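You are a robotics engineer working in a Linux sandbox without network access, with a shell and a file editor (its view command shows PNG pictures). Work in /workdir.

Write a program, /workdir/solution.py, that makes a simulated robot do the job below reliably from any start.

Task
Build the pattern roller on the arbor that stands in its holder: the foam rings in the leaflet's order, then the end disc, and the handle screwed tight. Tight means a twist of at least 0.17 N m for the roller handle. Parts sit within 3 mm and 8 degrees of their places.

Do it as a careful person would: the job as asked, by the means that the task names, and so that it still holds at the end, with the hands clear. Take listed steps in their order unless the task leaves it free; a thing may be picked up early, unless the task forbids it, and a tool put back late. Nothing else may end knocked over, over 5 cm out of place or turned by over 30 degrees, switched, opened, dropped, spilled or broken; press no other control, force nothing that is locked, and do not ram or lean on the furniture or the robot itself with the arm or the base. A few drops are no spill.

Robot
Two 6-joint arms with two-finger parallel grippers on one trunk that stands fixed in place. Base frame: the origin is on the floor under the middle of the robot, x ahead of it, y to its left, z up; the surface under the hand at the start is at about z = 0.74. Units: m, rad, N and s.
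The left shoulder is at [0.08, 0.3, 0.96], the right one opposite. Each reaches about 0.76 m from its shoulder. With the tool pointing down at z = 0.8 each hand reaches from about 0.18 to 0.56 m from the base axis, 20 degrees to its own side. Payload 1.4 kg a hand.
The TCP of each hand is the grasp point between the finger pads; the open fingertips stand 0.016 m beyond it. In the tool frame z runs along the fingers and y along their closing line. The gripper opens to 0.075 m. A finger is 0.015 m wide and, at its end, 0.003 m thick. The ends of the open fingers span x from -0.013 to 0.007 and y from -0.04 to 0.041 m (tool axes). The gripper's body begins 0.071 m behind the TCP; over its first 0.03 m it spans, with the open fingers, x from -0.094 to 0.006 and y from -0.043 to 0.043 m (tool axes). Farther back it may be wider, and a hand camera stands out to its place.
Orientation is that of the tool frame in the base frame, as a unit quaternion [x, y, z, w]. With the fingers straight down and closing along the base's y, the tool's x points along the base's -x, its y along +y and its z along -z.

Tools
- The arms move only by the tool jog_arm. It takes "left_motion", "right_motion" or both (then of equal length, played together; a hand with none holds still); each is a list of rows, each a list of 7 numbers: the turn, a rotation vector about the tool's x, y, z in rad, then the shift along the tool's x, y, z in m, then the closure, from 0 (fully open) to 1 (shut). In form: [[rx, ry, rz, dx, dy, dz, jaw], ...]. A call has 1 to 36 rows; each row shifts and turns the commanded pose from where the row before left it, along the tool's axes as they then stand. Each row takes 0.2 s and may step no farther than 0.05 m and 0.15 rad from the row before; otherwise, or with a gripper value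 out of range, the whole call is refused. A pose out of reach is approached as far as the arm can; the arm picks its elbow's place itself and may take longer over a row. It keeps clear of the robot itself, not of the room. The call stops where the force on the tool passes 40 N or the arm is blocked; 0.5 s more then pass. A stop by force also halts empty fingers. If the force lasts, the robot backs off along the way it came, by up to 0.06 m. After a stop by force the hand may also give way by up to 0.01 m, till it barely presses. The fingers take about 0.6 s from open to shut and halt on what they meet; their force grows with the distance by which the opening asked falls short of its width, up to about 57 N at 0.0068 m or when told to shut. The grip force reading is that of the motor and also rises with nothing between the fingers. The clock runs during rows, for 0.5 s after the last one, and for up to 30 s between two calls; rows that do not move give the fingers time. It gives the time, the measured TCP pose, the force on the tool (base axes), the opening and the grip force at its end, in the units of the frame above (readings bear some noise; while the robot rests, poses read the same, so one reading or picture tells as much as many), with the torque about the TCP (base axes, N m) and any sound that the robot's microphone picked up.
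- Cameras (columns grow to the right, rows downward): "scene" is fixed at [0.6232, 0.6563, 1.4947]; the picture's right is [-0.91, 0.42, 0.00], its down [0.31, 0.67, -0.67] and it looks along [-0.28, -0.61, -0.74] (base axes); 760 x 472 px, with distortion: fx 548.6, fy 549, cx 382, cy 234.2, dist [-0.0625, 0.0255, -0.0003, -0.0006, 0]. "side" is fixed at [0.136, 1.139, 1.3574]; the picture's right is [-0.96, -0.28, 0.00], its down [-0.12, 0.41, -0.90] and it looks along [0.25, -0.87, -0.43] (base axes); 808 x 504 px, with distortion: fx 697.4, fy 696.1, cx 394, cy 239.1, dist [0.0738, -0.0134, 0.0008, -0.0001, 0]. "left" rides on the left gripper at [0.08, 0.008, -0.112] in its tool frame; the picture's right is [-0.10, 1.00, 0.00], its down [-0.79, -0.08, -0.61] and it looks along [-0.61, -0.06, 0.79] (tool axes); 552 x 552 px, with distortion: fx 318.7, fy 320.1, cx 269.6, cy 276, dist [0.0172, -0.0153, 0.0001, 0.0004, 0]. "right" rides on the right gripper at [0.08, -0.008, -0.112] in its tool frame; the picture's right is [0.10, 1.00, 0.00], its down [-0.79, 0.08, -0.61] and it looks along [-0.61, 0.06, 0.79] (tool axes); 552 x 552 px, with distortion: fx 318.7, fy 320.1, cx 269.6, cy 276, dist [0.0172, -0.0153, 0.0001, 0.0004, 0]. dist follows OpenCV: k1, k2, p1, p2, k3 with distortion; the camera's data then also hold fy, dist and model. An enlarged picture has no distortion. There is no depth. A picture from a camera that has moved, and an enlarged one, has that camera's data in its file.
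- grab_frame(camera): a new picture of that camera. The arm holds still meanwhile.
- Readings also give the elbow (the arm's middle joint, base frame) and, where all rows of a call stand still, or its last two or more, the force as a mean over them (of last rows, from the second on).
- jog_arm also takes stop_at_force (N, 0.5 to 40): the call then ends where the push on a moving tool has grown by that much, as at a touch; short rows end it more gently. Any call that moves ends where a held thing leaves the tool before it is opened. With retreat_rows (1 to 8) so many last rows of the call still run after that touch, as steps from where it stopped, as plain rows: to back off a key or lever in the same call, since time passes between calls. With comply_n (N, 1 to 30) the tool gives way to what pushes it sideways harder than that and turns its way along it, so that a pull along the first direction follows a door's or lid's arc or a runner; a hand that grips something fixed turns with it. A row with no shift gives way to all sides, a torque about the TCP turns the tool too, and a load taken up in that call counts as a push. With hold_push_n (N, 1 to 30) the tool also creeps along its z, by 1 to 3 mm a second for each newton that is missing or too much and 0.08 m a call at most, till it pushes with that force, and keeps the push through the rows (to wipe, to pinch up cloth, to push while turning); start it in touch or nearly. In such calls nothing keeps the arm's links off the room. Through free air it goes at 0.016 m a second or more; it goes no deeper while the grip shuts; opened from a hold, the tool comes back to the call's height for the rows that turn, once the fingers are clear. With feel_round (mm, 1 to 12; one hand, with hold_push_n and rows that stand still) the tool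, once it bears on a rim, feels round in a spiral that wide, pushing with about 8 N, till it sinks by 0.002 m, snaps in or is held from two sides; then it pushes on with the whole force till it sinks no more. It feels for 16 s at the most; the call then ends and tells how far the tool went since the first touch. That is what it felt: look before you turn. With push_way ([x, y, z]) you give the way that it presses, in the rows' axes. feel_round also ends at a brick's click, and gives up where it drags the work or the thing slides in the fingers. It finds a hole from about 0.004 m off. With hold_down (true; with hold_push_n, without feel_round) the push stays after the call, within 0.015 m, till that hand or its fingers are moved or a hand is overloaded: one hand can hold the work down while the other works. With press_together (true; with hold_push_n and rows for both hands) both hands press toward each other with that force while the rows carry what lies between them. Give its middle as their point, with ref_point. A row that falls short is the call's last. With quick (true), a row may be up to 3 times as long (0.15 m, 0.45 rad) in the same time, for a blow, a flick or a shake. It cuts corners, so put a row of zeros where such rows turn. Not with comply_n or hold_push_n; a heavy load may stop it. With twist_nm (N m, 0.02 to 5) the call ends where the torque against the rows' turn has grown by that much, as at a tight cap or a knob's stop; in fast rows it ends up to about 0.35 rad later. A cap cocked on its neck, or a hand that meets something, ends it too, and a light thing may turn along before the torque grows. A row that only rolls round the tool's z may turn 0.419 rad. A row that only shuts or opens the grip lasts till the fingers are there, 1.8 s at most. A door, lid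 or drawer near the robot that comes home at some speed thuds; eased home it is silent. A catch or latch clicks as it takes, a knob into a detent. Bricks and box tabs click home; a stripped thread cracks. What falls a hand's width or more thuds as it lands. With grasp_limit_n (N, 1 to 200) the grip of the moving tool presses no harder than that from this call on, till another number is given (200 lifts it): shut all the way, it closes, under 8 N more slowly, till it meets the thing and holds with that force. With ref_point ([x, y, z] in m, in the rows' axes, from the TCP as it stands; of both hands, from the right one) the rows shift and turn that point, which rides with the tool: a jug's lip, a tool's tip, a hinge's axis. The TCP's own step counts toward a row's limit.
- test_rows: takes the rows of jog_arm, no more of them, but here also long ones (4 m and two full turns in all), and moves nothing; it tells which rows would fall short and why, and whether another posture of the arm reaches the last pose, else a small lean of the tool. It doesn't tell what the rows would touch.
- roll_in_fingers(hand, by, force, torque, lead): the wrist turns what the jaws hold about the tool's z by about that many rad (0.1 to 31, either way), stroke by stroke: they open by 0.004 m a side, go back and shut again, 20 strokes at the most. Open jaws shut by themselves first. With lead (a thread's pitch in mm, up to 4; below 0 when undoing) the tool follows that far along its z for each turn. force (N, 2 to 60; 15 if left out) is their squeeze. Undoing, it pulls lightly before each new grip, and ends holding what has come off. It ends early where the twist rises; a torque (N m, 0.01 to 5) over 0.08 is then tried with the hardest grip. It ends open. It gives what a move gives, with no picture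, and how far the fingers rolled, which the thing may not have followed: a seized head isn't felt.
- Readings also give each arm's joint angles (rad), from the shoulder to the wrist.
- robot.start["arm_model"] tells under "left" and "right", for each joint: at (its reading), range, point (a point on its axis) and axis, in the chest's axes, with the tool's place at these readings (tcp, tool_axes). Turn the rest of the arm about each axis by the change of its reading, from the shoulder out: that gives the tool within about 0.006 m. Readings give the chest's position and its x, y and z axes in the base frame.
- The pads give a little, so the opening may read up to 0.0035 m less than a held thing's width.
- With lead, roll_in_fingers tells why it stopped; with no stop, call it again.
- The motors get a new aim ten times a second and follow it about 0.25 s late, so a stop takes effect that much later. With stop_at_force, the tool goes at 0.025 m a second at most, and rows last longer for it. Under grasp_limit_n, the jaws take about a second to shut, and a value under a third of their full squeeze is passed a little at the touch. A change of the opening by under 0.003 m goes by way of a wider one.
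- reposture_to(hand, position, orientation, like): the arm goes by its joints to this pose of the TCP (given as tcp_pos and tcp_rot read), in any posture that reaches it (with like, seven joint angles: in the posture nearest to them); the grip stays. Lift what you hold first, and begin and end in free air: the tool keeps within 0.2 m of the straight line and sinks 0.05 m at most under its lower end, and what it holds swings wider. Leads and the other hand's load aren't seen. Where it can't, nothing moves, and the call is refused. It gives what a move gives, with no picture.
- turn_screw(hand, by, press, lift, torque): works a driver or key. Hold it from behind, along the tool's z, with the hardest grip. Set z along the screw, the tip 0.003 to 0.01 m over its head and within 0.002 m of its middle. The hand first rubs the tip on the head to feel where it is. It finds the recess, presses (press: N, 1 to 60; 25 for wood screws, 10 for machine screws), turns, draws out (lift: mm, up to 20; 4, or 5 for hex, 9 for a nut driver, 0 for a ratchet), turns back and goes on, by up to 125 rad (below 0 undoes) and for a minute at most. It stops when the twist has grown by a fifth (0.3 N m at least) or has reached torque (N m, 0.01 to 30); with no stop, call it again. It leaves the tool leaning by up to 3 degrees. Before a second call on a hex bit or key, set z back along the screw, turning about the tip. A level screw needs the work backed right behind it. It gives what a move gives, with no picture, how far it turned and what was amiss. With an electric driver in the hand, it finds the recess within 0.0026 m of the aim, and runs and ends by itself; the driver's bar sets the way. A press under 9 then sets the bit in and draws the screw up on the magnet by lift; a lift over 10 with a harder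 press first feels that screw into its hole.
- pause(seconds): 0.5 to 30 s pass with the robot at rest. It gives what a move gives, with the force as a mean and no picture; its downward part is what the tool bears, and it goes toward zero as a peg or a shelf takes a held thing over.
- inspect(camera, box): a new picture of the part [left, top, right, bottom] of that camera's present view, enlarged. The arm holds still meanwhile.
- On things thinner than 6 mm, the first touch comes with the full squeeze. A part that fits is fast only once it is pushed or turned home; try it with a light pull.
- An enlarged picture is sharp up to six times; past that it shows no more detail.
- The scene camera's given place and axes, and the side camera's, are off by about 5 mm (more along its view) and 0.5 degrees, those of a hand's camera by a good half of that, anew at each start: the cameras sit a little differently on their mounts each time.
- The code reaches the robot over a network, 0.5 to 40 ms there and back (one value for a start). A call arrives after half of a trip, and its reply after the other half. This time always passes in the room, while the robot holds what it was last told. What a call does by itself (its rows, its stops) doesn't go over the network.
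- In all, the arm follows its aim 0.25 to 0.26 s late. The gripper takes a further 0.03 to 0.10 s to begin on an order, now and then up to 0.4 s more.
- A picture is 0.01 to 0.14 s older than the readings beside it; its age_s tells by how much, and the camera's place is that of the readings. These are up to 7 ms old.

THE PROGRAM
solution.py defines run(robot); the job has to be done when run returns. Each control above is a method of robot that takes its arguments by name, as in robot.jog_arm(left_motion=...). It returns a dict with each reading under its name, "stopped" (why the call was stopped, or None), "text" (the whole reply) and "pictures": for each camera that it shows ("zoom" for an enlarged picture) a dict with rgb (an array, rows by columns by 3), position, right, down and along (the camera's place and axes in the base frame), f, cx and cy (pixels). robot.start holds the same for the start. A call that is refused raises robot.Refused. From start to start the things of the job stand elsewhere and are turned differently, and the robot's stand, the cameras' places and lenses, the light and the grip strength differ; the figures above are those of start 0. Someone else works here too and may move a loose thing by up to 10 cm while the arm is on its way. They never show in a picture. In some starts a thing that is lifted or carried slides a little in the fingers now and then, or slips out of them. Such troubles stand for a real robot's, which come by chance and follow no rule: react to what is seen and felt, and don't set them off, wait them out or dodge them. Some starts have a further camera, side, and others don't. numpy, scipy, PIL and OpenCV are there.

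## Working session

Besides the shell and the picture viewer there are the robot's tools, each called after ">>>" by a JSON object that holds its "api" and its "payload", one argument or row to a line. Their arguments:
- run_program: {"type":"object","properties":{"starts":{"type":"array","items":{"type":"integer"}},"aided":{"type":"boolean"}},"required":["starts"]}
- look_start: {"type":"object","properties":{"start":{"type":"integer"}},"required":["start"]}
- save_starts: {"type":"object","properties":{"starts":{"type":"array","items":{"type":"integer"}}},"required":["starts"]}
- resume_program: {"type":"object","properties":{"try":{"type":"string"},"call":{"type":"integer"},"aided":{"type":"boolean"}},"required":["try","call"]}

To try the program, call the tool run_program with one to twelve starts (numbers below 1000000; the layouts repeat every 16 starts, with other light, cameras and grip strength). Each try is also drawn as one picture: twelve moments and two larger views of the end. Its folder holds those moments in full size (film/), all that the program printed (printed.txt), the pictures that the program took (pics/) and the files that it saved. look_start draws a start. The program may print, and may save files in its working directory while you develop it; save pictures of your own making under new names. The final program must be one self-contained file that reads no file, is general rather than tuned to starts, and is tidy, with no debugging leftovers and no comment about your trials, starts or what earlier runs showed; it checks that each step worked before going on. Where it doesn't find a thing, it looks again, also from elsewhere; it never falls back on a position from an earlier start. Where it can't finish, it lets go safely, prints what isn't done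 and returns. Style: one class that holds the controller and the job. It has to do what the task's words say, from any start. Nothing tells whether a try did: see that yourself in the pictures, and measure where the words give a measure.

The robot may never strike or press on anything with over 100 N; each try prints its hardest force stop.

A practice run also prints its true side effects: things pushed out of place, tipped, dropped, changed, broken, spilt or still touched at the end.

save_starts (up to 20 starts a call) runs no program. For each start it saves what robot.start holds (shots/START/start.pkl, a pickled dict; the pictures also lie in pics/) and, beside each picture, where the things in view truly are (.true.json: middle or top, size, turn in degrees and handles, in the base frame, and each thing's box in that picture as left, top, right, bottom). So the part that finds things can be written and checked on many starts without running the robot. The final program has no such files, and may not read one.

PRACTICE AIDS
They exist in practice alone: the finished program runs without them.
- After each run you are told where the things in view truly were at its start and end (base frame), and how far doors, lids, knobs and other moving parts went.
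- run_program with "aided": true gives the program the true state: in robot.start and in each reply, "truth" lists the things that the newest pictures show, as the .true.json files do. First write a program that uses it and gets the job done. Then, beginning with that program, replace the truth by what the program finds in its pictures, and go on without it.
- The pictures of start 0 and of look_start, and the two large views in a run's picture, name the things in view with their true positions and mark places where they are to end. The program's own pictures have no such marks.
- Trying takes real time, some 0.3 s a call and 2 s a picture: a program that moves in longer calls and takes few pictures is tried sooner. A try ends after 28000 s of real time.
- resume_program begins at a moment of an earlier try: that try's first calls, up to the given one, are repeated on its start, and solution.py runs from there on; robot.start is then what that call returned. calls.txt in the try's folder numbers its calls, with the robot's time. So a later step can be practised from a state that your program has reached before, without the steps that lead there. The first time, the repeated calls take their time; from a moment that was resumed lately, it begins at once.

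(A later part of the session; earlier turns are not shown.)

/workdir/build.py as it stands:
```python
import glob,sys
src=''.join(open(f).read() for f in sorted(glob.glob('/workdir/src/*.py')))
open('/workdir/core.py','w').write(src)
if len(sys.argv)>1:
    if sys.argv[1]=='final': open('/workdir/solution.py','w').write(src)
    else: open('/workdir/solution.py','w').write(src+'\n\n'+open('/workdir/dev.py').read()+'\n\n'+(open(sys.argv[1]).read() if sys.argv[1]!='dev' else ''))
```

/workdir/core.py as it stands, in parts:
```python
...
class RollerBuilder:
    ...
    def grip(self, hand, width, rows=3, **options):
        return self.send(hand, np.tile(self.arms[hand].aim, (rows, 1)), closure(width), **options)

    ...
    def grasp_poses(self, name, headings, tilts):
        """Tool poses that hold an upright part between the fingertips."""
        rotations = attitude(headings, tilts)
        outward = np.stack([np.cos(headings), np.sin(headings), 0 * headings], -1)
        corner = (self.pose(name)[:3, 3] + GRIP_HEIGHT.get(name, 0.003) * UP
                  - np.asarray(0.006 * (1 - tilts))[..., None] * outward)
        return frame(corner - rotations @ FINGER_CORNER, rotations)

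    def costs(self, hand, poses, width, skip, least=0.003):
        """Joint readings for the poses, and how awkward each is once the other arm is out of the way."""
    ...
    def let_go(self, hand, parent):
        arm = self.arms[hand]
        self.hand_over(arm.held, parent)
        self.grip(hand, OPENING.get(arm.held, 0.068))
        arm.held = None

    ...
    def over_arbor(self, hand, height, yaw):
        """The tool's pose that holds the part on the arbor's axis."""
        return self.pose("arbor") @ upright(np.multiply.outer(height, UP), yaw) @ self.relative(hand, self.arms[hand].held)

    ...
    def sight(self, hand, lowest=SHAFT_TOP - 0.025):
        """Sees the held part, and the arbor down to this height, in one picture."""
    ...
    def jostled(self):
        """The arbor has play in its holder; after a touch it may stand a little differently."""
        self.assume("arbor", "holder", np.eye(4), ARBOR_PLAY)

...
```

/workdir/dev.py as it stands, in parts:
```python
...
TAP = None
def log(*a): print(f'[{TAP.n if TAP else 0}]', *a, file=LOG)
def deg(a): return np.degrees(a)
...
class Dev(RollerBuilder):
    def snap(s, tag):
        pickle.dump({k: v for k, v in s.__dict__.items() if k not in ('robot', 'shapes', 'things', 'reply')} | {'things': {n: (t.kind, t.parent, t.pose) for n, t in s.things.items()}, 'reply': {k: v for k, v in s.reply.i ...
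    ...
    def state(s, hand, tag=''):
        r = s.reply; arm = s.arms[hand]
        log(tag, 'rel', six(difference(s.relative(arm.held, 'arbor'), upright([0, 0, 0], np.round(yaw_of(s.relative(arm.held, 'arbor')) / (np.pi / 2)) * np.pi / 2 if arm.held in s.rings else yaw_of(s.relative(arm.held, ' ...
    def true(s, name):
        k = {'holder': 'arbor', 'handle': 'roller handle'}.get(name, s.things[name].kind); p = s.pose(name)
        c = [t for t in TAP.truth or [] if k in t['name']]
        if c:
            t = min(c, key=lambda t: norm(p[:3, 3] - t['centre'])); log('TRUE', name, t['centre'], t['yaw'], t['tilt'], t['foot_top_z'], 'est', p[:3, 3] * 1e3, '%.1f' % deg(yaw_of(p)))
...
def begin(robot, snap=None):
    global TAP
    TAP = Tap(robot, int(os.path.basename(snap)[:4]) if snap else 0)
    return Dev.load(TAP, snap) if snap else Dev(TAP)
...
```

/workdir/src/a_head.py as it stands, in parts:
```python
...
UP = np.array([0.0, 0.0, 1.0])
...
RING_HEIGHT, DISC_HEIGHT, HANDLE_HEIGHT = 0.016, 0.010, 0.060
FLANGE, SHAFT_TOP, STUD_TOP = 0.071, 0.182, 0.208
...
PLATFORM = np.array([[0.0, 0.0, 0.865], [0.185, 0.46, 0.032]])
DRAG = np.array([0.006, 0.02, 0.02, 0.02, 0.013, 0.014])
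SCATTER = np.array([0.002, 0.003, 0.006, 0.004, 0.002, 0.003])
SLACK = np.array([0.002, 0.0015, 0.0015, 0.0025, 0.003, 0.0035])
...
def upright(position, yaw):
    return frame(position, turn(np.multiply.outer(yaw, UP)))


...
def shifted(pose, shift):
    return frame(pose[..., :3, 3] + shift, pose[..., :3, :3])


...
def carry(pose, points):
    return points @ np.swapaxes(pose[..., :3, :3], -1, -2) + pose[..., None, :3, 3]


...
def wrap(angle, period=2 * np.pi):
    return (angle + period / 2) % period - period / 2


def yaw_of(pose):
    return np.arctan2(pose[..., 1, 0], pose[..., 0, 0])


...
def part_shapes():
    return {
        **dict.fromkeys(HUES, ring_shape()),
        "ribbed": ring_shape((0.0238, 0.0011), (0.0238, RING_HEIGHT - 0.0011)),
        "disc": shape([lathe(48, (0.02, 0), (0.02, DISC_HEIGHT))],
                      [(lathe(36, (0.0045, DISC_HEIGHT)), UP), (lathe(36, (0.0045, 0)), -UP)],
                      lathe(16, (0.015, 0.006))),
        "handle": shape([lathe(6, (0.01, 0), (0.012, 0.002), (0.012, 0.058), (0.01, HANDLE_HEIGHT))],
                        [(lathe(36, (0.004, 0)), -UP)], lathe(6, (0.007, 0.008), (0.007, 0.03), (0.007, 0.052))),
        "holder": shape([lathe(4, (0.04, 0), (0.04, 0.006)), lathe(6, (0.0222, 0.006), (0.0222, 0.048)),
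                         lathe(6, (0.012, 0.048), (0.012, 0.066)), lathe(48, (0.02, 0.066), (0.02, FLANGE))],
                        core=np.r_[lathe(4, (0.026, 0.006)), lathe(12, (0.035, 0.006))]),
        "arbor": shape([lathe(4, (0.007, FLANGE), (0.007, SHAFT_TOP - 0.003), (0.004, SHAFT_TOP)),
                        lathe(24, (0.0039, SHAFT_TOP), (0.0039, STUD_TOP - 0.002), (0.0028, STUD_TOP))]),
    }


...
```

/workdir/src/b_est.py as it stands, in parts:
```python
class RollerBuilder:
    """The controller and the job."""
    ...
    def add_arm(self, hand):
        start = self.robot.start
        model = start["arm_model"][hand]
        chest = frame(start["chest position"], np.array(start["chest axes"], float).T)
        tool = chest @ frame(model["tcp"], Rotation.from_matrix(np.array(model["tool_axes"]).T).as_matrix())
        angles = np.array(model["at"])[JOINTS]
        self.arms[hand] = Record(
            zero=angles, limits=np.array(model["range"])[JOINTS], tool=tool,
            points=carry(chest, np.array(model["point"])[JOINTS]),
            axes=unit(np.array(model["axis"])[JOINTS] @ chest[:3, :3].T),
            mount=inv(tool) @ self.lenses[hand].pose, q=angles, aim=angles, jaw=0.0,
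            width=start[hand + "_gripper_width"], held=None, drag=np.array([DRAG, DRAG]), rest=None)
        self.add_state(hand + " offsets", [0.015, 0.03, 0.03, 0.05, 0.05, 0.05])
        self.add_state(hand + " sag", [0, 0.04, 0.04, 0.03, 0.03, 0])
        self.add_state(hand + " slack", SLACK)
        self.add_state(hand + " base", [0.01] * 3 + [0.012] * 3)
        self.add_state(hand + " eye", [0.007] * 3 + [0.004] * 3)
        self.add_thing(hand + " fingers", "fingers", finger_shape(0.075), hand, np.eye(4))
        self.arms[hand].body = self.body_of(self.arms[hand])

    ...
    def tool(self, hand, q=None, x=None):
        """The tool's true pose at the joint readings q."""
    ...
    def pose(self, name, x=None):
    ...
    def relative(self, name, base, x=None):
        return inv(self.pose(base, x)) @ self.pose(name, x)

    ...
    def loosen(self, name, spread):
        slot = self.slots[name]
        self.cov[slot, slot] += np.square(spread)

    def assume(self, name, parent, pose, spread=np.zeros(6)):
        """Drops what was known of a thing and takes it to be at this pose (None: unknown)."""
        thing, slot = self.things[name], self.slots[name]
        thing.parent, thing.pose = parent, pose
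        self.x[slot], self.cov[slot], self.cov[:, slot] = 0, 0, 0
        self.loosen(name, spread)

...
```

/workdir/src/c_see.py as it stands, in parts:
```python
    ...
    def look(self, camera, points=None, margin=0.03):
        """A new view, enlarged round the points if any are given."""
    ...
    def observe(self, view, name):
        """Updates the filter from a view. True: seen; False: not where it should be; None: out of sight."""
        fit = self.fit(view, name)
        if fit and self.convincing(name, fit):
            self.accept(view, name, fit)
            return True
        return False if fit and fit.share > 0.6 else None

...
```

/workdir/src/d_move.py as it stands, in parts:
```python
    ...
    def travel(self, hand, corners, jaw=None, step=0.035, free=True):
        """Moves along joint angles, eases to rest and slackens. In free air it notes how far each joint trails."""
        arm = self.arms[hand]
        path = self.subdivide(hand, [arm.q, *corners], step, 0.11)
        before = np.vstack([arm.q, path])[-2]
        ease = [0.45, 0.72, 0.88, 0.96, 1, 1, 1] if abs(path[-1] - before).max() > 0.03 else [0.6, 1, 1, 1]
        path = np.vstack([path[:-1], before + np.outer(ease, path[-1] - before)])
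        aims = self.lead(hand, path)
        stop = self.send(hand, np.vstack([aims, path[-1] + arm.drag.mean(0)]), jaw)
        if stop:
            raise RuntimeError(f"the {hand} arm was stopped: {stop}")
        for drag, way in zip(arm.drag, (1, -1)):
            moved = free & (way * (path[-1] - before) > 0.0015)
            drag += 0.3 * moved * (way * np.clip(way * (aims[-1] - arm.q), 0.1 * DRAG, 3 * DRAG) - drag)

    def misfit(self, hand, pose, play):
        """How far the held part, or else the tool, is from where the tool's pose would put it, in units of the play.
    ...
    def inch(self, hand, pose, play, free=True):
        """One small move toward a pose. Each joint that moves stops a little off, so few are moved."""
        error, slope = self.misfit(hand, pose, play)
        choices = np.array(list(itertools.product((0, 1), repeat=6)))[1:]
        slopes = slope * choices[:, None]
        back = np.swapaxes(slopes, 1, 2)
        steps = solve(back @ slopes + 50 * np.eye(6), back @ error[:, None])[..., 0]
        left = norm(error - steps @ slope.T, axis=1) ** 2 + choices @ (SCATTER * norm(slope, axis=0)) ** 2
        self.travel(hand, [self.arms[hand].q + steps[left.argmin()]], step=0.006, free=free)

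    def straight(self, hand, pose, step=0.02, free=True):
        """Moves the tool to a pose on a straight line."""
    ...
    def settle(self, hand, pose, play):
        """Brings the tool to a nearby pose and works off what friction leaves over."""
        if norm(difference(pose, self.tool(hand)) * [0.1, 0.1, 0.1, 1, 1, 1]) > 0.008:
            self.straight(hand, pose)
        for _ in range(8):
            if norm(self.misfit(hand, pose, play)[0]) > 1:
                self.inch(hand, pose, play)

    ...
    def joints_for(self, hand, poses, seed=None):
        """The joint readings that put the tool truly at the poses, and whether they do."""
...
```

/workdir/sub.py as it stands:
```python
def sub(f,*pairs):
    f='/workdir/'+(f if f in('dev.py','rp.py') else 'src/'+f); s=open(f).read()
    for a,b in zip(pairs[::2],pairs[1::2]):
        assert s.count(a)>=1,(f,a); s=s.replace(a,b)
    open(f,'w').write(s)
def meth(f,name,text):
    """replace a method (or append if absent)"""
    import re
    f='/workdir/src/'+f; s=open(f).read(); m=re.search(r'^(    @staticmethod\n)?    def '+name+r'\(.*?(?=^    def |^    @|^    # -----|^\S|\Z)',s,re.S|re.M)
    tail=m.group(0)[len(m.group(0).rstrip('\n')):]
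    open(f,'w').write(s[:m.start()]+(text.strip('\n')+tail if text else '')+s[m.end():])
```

View /workdir/tmp/m.png

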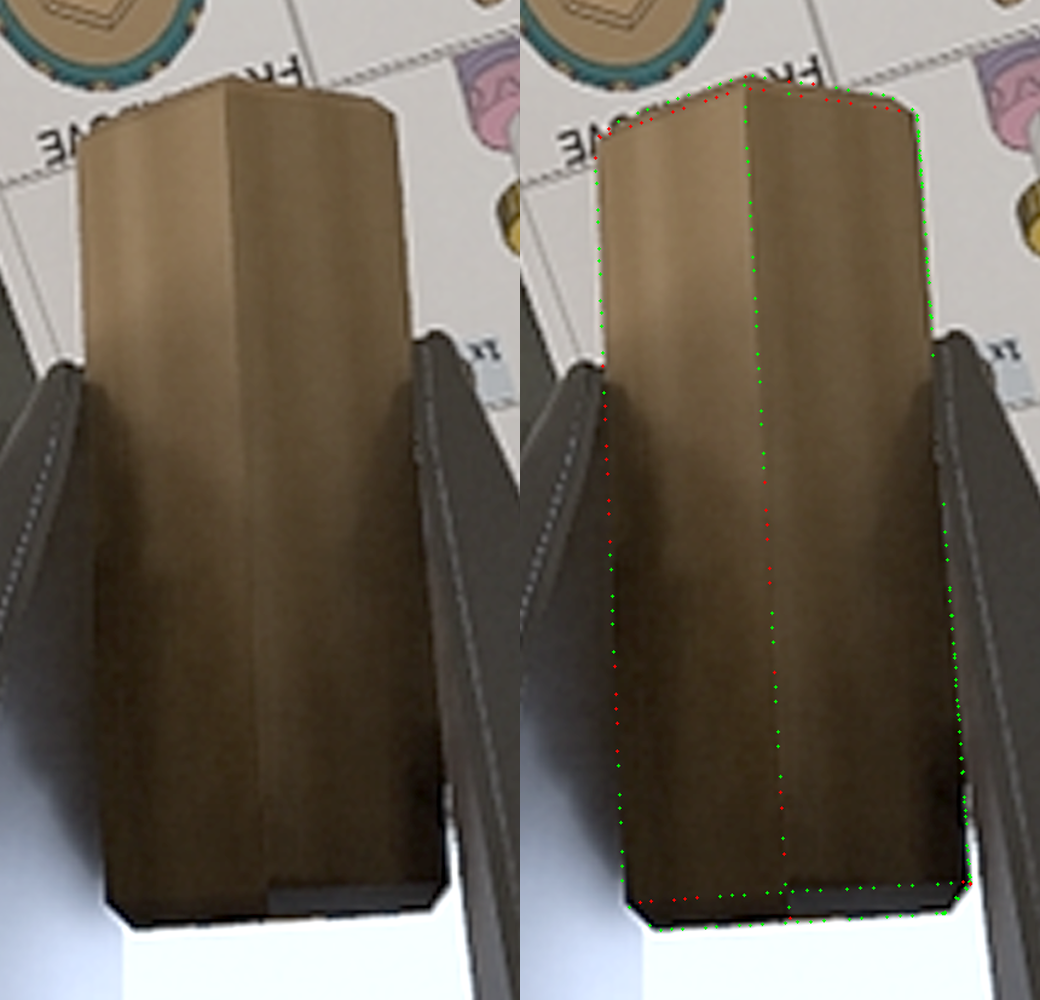

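```bash
cd /workdir && python3 - <<'EOF'
from sub import *
sub('a_head.py','DRAG = np.array([0.006, 0.02, 0.02, 0.02, 0.013, 0.014])','DRAG = np.array([[0.006, 0.025, 0.016, 0.021, 0.012, 0.013], [-0.006, -0.031, -0.021, -0.021, -0.012, -0.013]])',
 '[0.002, 0.003, 0.006, 0.004, 0.002, 0.003]','[0.0015, 0.002, 0.005, 0.003, 0.0015, 0.003]',
 '(0.0039, SHAFT_TOP), (0.0039, STUD_TOP - 0.002), (0.0028, STUD_TOP)','(0.00395, SHAFT_TOP), (0.00395, STUD_TOP - 0.0015), (0.003, STUD_TOP)')
sub('b_est.py','drag=np.array([DRAG, DRAG])','drag=DRAG.copy()')
sub('d_move.py','''        for drag, way in zip(arm.drag, (1, -1)):
            moved = free & (way * (path[-1] - before) > 0.0015)
            drag += 0.3 * moved * (way * np.clip(way * (aims[-1] - arm.q), 0.1 * DRAG, 3 * DRAG) - drag)
''','''        driven = free & (np.sign(DRAG) * (path[-1] - before) > 0.0015)
        stuck = abs(arm.q - before) < 0.001
        arm.drag += driven * np.where(stuck, 0.6, 0.3) * (DRAG * np.clip((aims[-1] - arm.q) / DRAG, 0.1, 3) - arm.drag)
''','left = norm(error - steps','left = 3 * norm(error - steps')
EOF
cat > x3.py <<'EOF'
def run(robot):
    b=begin(robot,'/workdir/runs/009_start0/snap/0225_end.pkl'); h='left'; arm=b.arms[h]; n='handle'
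    def T(tag): b.state(h,tag); b.true(n); t=[t for t in TAP.truth if 'arbor' in t['name']]; log('   arbor',t and (t[0]['centre'],t[0]['yaw'],t[0]['tilt']))
    yaws=np.radians(np.arange(0,360,5)); q,c=b.costs(h,b.over_arbor(h,STUD_TOP+.01,yaws),None,b.stack+['arbor']); log(c, deg(yaw_of(b.relative(n,'arbor'))))
    y0=yaw_of(b.relative(n,'arbor'))+np.radians(55)
    b.straight(h,b.over_arbor(h,STUD_TOP+.02,y0)); b.sight(h)
    play=(.025,.0006,.002)
    for i in range(3):
        b.settle(h,b.over_arbor(h,STUD_TOP+.004,y0),play); b.sight(h)
        for cam in b.fixed_cameras:
            v=b.look(cam,b.pose(n)[:3,3],.05)
            for o in b.stack[-2:]+['arbor',n]: b.observe(v,o)
            T(cam)
        if norm(b.misfit(h,b.over_arbor(h,STUD_TOP+.004,y0),play)[0])<1.3: break
    for d in (.012,.01,.01):
        b.travel(h,[arm.q+[0,d,0,0,0,0]],step=.002,free=False); T('sink')
    b.look('side',b.pose(n)[:3,3],.05); b.look(h,b.pose(n)[:3,3],.04); b.snap('sunk')
    base=b.pose(n); rel=b.relative(h,n)
    for a in range(20,121,20):
        poses=base@upright(np.outer(np.ones(4),-.004*UP),-np.radians(np.linspace(a-20,a,5)[1:]))@rel
        b.travel(h,b.joints_for(h,poses,arm.q)[0],free=False); T(f'turn {a}')
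    b.look('side',b.pose(n)[:3,3],.05); b.look(h,b.pose(n)[:3,3],.04)
    b.travel(h,[arm.q-[0,.012,0,0,0,0]],step=.002,free=False); T('pull'); b.look('side',b.pose(n)[:3,3],.05)
EOF
python3 build.py x3.py
```

```text
(no output)
```

>>> {"api": "resume_program", "payload": {
  "try": "009_start0",
  "call": 225,
  "aided": true
}}

```text
start 0: the program ran to its end; ended at 511 s after 31 calls; force stops 0; side effects: roller handle is still touched; picture: runs/010_start0/film.png
truly, at the start (base frame, m): dotted ring middle [0.431, 0.355, 0.748], turned 107.0 degrees; ribbed ring middle [0.311, -0.186, 0.748], turned -170.0 degrees; diamond pattern ring middle [0.407, 0.217, 0.748], turned -142.0 degrees; striped ring middle [0.604, -0.129, 0.748], turned 175.0 degrees; diamond pattern ring middle [0.356, 0.06, 0.748], turned -165.0 degrees; ribbed ring middle [0.332, 0.307, 0.748], turned 166.0 degrees; dotted ring middle [0.522, -0.01, 0.748], turned 173.0 degrees; end disc middle [0.371, -0.04, 0.745], turned -26.0 degrees; roller handle middle [0.484, 0.155, 0.77], turned 119.0 degrees; ball castor middle [0.4, -0.31, 0.759], turned 90.0 degrees; ball castor middle [0.4, -0.254, 0.759], turned 90.0 degrees; ball castor middle [0.46, -0.282, 0.759], turned 90.0 degrees; ball castor middle [0.4, -0.366, 0.759], turned 90.0 degrees; ball castor middle [0.46, -0.338, 0.759], turned 90.0 degrees; baren sole middle [0.45, -0.5, 0.784], turned -90.0 degrees; roller arbor middle [0.46, 0.1, 0.847], turned -90.0 degrees
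truly, at the end (base frame, m): dotted ring middle [0.461, 0.099, 0.916], turned 89.0 degrees; ribbed ring middle [0.461, 0.099, 0.9], turned -91.0 degrees; diamond pattern ring middle [0.461, 0.099, 0.852], turned 179.0 degrees; striped ring middle [0.461, 0.099, 0.868], turned 179.0 degrees; diamond pattern ring middle [0.461, 0.099, 0.884], turned 180.0 degrees; ribbed ring middle [0.46, 0.1, 0.836], turned 179.0 degrees; dotted ring middle [0.461, 0.1, 0.82], turned 179.0 degrees; end disc middle [0.461, 0.099, 0.929], turned -8.0 degrees; roller handle middle [0.462, 0.098, 0.968], turned 115.0 degrees; roller arbor middle [0.461, 0.099, 0.848], turned -91.0 degrees; ball castor middle [0.4, -0.366, 0.759], turned 90.0 degrees; baren sole middle [0.45, -0.5, 0.784], turned -90.0 degrees; ball castor middle [0.4, -0.31, 0.759], turned 90.0 degrees; ball castor middle [0.46, -0.338, 0.759], turned 90.0 degrees; roller leaflet middle [0.781, 0.033, 0.873], turned -95.0 degrees; ball castor middle [0.4, -0.254, 0.759], turned 90.0 degrees
```

```bash
cd /workdir; ls runs; grep -v "obs left.*True" runs/010*/log.txt | sed 's/  */ /g' | cut -c1-250
```

```text
002_start0
003_start0
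004_start0
005_start0
006_start0
007_start0
008_start0
009_start0
010_start0
[225] [0.0 0.0 0.0 0.0 0.0 0.0 0.0 0.0 0.0 0.0 0.0 0.0 0.0 0.0 0.0 0.0 0.0 0.0 0.0 0.0 0.0 1.0 inf inf inf inf inf inf inf inf inf inf inf inf inf inf inf inf inf inf inf inf inf inf inf inf inf inf inf inf inf inf inf inf
 inf inf inf inf inf inf inf inf inf inf inf 0.5 0.0 0.0 0.0 0.0 0.0 0.0] 29.73281844905202
[226] travel left 10 err [ 2.2 -0.5 4.8 0.9 -0.8 1.4] [-1.4 -0.4 -1.4] mv 
[226] moved rel [0.3 0.0 0.0] [ -0.6 1.3 225.9] F [-0.6, -0.2, -0.8] [-0.03, -0.06, 0.02] w 0.0237 14.8
[227] seen rel [0.2 0.1 0.0] [ -0.6 0.4 225.6] F [-0.6, -0.2, -0.8] [-0.03, -0.06, 0.02] w 0.0237 14.8
[228] travel left 1 err [ 3.1 3.3 -8.6 8.4 -1.0 -1.0] [-0.7 -1.4 0.7] mv 
[229] travel left 1 err [ 0.8 0.1 -0.4 1.6 -5.0 -2.9] [-0.8 -0.8 -0.4] mv [0.0 2.9 0.0 0.0 8.7 3.0]
[230] travel left 1 err [ 0.1 -0.6 0.2 0.0 -4.3 3.9] [-0.3 -0.8 -0.1] mv [0.0 0.0 0.0 0.0 7.4 8.1]
[231] travel left 1 err [ 1.2 -0.2 0.1 0.2 4.6 2.3] [0.1 0.1 0.3] mv [ 0.0 0.0 0.0 0.0 4.7 -2.3]
[231] moved rel [-0.3 -0.5 0.0] [ 0.2 -0.1 212.8] F [-0.6, 0.7, -0.7] [0.01, 0.01, 0.01] w 0.0237 14.7
[232] seen rel [-0.4 -0.6 0.0] [ 1.3 -0.5 212.8] F [-0.6, 0.7, -0.7] [0.01, 0.01, 0.01] w 0.0237 14.7
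[233] obs scene dotted ring 1: True m0.68 c1.00 o3.7 s0.33
[233] obs scene disc: True m0.82 c0.49 o3.8 s0.79
[233] obs scene handle: True m0.78 c0.41 o16.2 s0.78
[233] scene rel [-0.6 -0.8 0.0] [ 1.5 -1.3 212.6] F [-0.6, 0.7, -0.7] [0.01, 0.01, 0.01] w 0.0237 14.7
[233] TRUE handle [0.461, 0.102, 0.983] -124.0 1 [0.953, 1.013] est [466.7 102.1 952.6] 176.0
[233] arbor ([0.46, 0.1, 0.847], -90.0, 0)
[234] obs side dotted ring 1: True m0.81 c1.00 o2.8 s0.33
[234] obs side disc: True m0.83 c0.89 o2.1 s0.63
[234] obs side arbor: True m0.44 c1.00 o0.7 s0.09
[234] obs side handle: True m0.76 c0.67 o4.9 s0.64
[234] side rel [-0.6 -0.8 0.0] [ 1.6 -1.4 212.8] F [-0.6, 0.7, -0.7] [0.01, 0.01, 0.01] w 0.0237 14.7
[234] TRUE handle [0.461, 0.102, 0.983] -124.0 1 [0.953, 1.013] est [466.5 103.0 952.8] 176.1
[234] arbor ([0.46, 0.1, 0.847], -90.0, 0)
[235] travel left 1 err [ 1.3 -0.3 -0.9 1.3 -3.0 2.6] [-0.5 -1.0 0.1] mv [ 0.0 0.0 0.0 0.0 -12.5 -9.1]
[236] travel left 1 err [ 0.3 -0.5 0.2 0.0 -1.9 2.3] [-0.2 -0.4 0.0] mv [ 0.0 0.0 0.0 0.0 6.7 -2.3]
[237] travel left 1 err [ 0.1 -0.7 -0.2 -0.1 2.8 -0.0] [0.2 0.3 0.6] mv [0.0 1.6 0.0 0.0 3.1 0.0]
[238] travel left 1 err [ 0.3 -0.1 -0.0 -0.0 0.4 0.1] [-0.0 -0.1 0.1] mv [ 0.0 0.0 0.0 0.0 -2.5 0.0]
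[238] moved rel [-0.3 -0.7 0.0] [ -0.2 -0.1 212.5] F [-0.3, 0.4, -1.3] [-0.01, -0.02, -0.01] w 0.0237 14.7
[239] seen rel [-0.0 -0.6 -0.0] [ 0.2 0.1 212.2] F [-0.3, 0.4, -1.3] [-0.01, -0.02, -0.01] w 0.0237 14.7
[240] obs scene dotted ring 1: True m0.70 c1.00 o0.8 s0.33
[240] obs scene disc: True m0.79 c0.43 o0.6 s0.52
[240] obs scene handle: True m0.79 c0.37 o9.5 s0.78
[240] scene rel [-0.3 -0.7 0.0] [ 0.3 -0.4 212.2] F [-0.3, 0.4, -1.3] [-0.01, -0.02, -0.01] w 0.0237 14.7
[240] TRUE handle [0.46, 0.1, 0.982] -125.0 1 [0.952, 1.012] est [465.6 101.8 952.2] 175.6
[240] arbor ([0.46, 0.1, 0.847], -90.0, 0)
[241] obs side dotted ring 1: True m0.42 c1.00 o18.6 s0.32
[241] obs side disc: True m0.82 c0.90 o0.3 s0.61
[241] obs side arbor: True m0.44 c1.00 o0.5 s0.08
[241] obs side handle: True m0.76 c0.75 o2.2 s0.64
[241] side rel [-0.4 -0.8 0.0] [ 0.4 -0.5 212.3] F [-0.3, 0.4, -1.3] [-0.01, -0.02, -0.01] w 0.0237 14.7
[241] TRUE handle [0.46, 0.1, 0.982] -125.0 1 [0.952, 1.012] est [465.4 101.8 952.3] 175.5
[241] arbor ([0.46, 0.1, 0.847], -90.0, 0)
[242] travel left 1 err [ 0.4 1.5 -1.5 2.6 0.8 0.6] [-0.2 0.1 -0.3] mv [ 0.0 12.0 0.0 0.0 0.0 0.0]
[242] sink rel [ 0.2 -1.3 -0.0] [ 0.6 -0.2 206.8] F [-3.9, 3.2, -2.6] [-0.03, -0.02, 0.03] w 0.0237 15.1
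[242] TRUE handle [0.461, 0.1, 0.976] -125.0 1 [0.946, 1.007] est [465.1 102.0 946.7] 175.6
[242] arbor ([0.46, 0.1, 0.847], -90.0, 0)
[243] travel left 1 err [-0.5 3.8 -0.9 0.2 0.4 -0.3] [ 0.3 0.2 -1.3] mv [ 0.0 10.0 0.0 0.0 0.0 0.0]
[243] sink rel [ 0.8 -1.7 -0.0] [ 0.9 -0.3 201.1] F [-2.2, 2.1, -2.0] [-0.02, -0.06, 0.02] w 0.0237 15.5
[243] TRUE handle [0.461, 0.1, 0.971] -125.0 2 [0.94, 1.001] est [465.3 102.3 941.0] 175.6
[243] arbor ([0.46, 0.1, 0.847], -90.0, 0)
[244] travel left 1 err [-1.0 -3.0 -0.5 -7.4 -4.3 4.2] [ 1.4 -1.4 1.6] mv [ 0.0 10.0 0.0 0.0 0.0 0.0]
[244] sink rel [ 0.9 -1.4 -0.0] [ -0.7 -1.8 198.3] F [-0.5, -0.4, -0.8] [-0.05, -0.02, -0.01] w 0.0237 15.1
[244] TRUE handle [0.462, 0.098, 0.968] -125.0 1 [0.938, 0.998] est [466.8 100.7 938.3] 175.7
[244] arbor ([0.461, 0.099, 0.847], -90.0, 1)
[247] travel left 4 err [ 4.2 -10.7 5.0 -1.5 5.4 1.3] [-1.4 -0.5 3.2] mv 
[247] turn 20 rel [ 0.3 -1.4 -0.0] [ -2.5 -0.8 197.6] F [-2.7, 2.7, -3.0] [-0.09, -0.09, 0.04] w 0.0237 15.6
[247] TRUE handle [0.461, 0.098, 0.968] -145.0 1 [0.938, 0.998] est [465.8 98.9 937.5] 155.3
[247] arbor ([0.461, 0.099, 0.847], -91.0, 1)
[248] travel left 4 err [ 2.1 -7.8 -0.4 3.0 1.2 3.6] [-0.9 -0.6 3.2] mv 
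[248] turn 40 rel [ 0.6 -1.2 -0.0] [ -1.4 -1.3 197.4] F [-2.6, 1.6, -0.9] [-0.03, -0.11, 0.03] w 0.0237 14.7
[248] TRUE handle [0.462, 0.098, 0.968] -165.0 1 [0.937, 0.998] est [466.2 100.1 937.4] 135.7
[248] arbor ([0.461, 0.099, 0.847], -91.0, 1)
[249] travel left 4 err [ 1.3 -1.2 -9.1 7.3 -0.6 0.9] [ 0.3 -0.9 3.0] mv 
[249] turn 60 rel [ 0.7 -1.3 0.0] [ -1.6 -2.4 197.3] F [0.7, -1.6, 2.1] [0.02, 0.04, 0.08] w 0.0237 15.2
[249] TRUE handle [0.463, 0.098, 0.968] 175.0 1 [0.937, 0.998] est [467.4 99.8 937.2] 115.6
[249] arbor ([0.461, 0.099, 0.847], -90.0, 1)
[250] travel left 4 err [ 0.6 -2.6 -5.1 1.3 -2.8 4.2] [ 0.4 -1.1 2.9] mv 
[250] turn 80 rel [ 0.6 -1.1 0.0] [ -1.9 -2.5 197.2] F [1.1, -1.1, 1.5] [-0.01, 0.03, 0.02] w 0.0237 14.5
[250] TRUE handle [0.463, 0.098, 0.968] 155.0 1 [0.937, 0.998] est [467.5 99.5 937.1] 95.7
[250] arbor ([0.461, 0.099, 0.847], -90.0, 1)
[251] travel left 4 err [ 0.7 -0.6 -8.4 4.8 -7.3 -4.1] [ 0.3 -1.5 3.0] mv 
[251] turn 100 rel [ 0.5 -1.0 0.0] [ -2.4 -2.4 197.3] F [-2.5, 0.6, -1.4] [-0.1, -0.08, 0.01] w 0.0237 14.8
[251] TRUE handle [0.463, 0.098, 0.968] 135.0 1 [0.937, 0.998] est [467.4 99.1 937.2] 75.3
[251] arbor ([0.461, 0.099, 0.847], -90.0, 1)
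[252] travel left 4 err [ 0.3 -6.8 -0.6 -2.6 -4.3 -0.6] [ 0.3 -0.9 3.5] mv 
[252] turn 120 rel [ 0.3 -1.0 0.0] [ -1.8 -2.6 197.8] F [-1.5, -0.1, -1.1] [0.02, -0.08, 0.06] w 0.0237 15.1
[252] TRUE handle [0.462, 0.098, 0.967] 115.0 1 [0.937, 0.998] est [467.6 99.7 937.7] 55.6
[252] arbor ([0.461, 0.099, 0.847], -91.0, 1)
[255] travel left 1 err [ 0.3 9.7 -0.1 -0.9 0.5 0.8] [ 0.3 -0.1 -4.2] mv [ 0.0 -12.0 0.0 0.0 0.0 0.0]
[255] pull rel [ 0.2 -1.0 0.0] [ -1.1 -2.5 198.9] F [0.9, -0.7, -0.8] [-0.02, 0.02, 0.02] w 0.0237 15.7
[255] TRUE handle [0.462, 0.098, 0.968] 115.0 1 [0.938, 0.999] est [467.5 100.4 938.8] 55.7
[255] arbor ([0.461, 0.099, 0.848], -91.0, 1)
```

```bash
cd /workdir
cat > x3.py <<'EOF'
def run(robot):
    b=begin(robot,'/workdir/runs/010_start0/snap/0246_sunk.pkl'); h='left'; arm=b.arms[h]; n='handle'
    def T(tag):
        r=b.reply; t=[t for t in TAP.truth if 'arbor' in t['name'] or 'handle' in t['name']]
        log(tag,'F',r.get(h+'_mean force',r[h+'_contact_force']),'T',r[h+'_ft_torque'],'w',arm.width,r[h+'_grip_force'],'yaw %.1f'%deg(yaw_of(b.tool(h))),[(u['centre'],u['yaw'],u['tilt']) for u in t])
    def turn_to(a0,a1,dz,free):
        a=np.linspace(a0,a1,int(abs(a1-a0)/.1)+2)[1:]
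        P=shifted(b.grasp_poses(n,a,0*a+.72),dz*UP); RollerBuilder.travel(b,h,b.joints_for(h,P,arm.q)[0],free=free)
    base=b.pose(n); rel=b.relative(h,n)
    poses=base@upright(np.outer(np.ones(24),-.003*UP),-np.radians(np.linspace(0,120,25)[1:]))@rel
    b.travel(h,b.joints_for(h,poses,arm.q)[0],free=False); T('first')
    b.let_go(h,'arbor'); b.jostled(); p=b.relative(n,'arbor'); b.assume(n,'arbor',upright(p[2,3]*UP,yaw_of(p)),[.005,.005,.05,.0002,.0002,.001]); T('open')
    head=yaw_of(b.tool(h))-np.pi; S=np.radians(120)
    for i in range(30):
        turn_to(head,head+S,0,True); head+=S
        b.jostled(); b.loosen(n,[0,0,.1,0,0,.0005])
        v=b.look(h,carry(b.pose(n),np.outer([-.02,.05],UP)),.015)
        for o in b.stack[-2:]+[n]: RollerBuilder.observe(b,v,o)
        gap=b.relative(n,'disc')[2,3]-DISC_HEIGHT; off=wrap(head-yaw_of(b.pose(n))-np.pi/2,np.pi/3); log('stroke',i,'gap %.2f off %.1f'%(gap*1e3,deg(off)))
        b.snap('stroke'); head-=off
        b.settle(h,b.grasp_poses(n,head,.72),(.04,.0015,.003))
        b.grip(h,0,2,grasp_limit_n=15 if gap>.0007 else 200); T('shut')
        if gap>.0007: turn_to(head,head-S,-.001,False); head-=S; T('turned')
        else:
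            for k in range(20):
                turn_to(head,head-S/20,-.001,False); head-=S/20; T('turned')
                if 'crack' in b.reply['text'] or abs(b.reply[h+'_ft_torque'][2])>2.5: b.look('side',b.pose(n)[:3,3],.05); return
        b.grip(h,.048)
EOF
python3 build.py x3.py
```

```text
(no output)
```

>>> {"api": "resume_program", "payload": {
  "try": "010_start0",
  "call": 246,
  "aided": true
}}

```text
start 0: the program crashed; ended at 837 s after 130 calls; force stops 0; side effects: none; picture: runs/011_start0/film.png
truly, at the start (base frame, m): dotted ring middle [0.431, 0.355, 0.748], turned 107.0 degrees; ribbed ring middle [0.311, -0.186, 0.748], turned -170.0 degrees; diamond pattern ring middle [0.407, 0.217, 0.748], turned -142.0 degrees; striped ring middle [0.604, -0.129, 0.748], turned 175.0 degrees; diamond pattern ring middle [0.356, 0.06, 0.748], turned -165.0 degrees; ribbed ring middle [0.332, 0.307, 0.748], turned 166.0 degrees; dotted ring middle [0.522, -0.01, 0.748], turned 173.0 degrees; end disc middle [0.371, -0.04, 0.745], turned -26.0 degrees; roller handle middle [0.484, 0.155, 0.77], turned 119.0 degrees; ball castor middle [0.4, -0.31, 0.759], turned 90.0 degrees; ball castor middle [0.4, -0.254, 0.759], turned 90.0 degrees; ball castor middle [0.46, -0.282, 0.759], turned 90.0 degrees; ball castor middle [0.4, -0.366, 0.759], turned 90.0 degrees; ball castor middle [0.46, -0.338, 0.759], turned 90.0 degrees; baren sole middle [0.45, -0.5, 0.784], turned -90.0 degrees; roller arbor middle [0.46, 0.1, 0.847], turned -90.0 degrees
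truly, at the end (base frame, m): dotted ring middle [0.46, 0.1, 0.915], turned 79.0 degrees; ribbed ring middle [0.46, 0.1, 0.899], turned -99.0 degrees; diamond pattern ring middle [0.46, 0.1, 0.851], turned 175.0 degrees; striped ring middle [0.46, 0.1, 0.867], turned 174.0 degrees; diamond pattern ring middle [0.46, 0.1, 0.883], turned 173.0 degrees; ribbed ring middle [0.46, 0.1, 0.835], turned 176.0 degrees; dotted ring middle [0.46, 0.1, 0.819], turned 177.0 degrees; end disc middle [0.46, 0.1, 0.928], turned -26.0 degrees; roller handle middle [0.46, 0.1, 0.963], turned 146.0 degrees; roller arbor middle [0.46, 0.1, 0.847], turned -92.0 degrees; ball castor middle [0.4, -0.366, 0.759], turned 90.0 degrees; baren sole middle [0.45, -0.5, 0.784], turned -90.0 degrees; ball castor middle [0.4, -0.31, 0.759], turned 90.0 degrees; ball castor middle [0.46, -0.338, 0.759], turned 90.0 degrees; ball castor middle [0.4, -0.254, 0.759], turned 90.0 degrees; roller leaflet middle [0.781, 0.033, 0.873], turned -95.0 degrees
Traceback (most recent call last):
  File "solution.py", line 1285, in run
    b.settle(h,b.grasp_poses(n,head,.72),(.04,.0015,.003))
    ~~~~~~~~^^^^^^^^^^^^^^^^^^^^^^^^^^^^^^^^^^^^^^^^^^^^^^
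  File "solution.py", line 729, in settle
    self.straight(hand, pose)
    ~~~~~~~~~~~~~^^^^^^^^^^^^
  File "solution.py", line 723, in straight
    raise RuntimeError(f"a pose is out of the {hand} arm's reach")
RuntimeError: a pose is out of the left arm's reach
```

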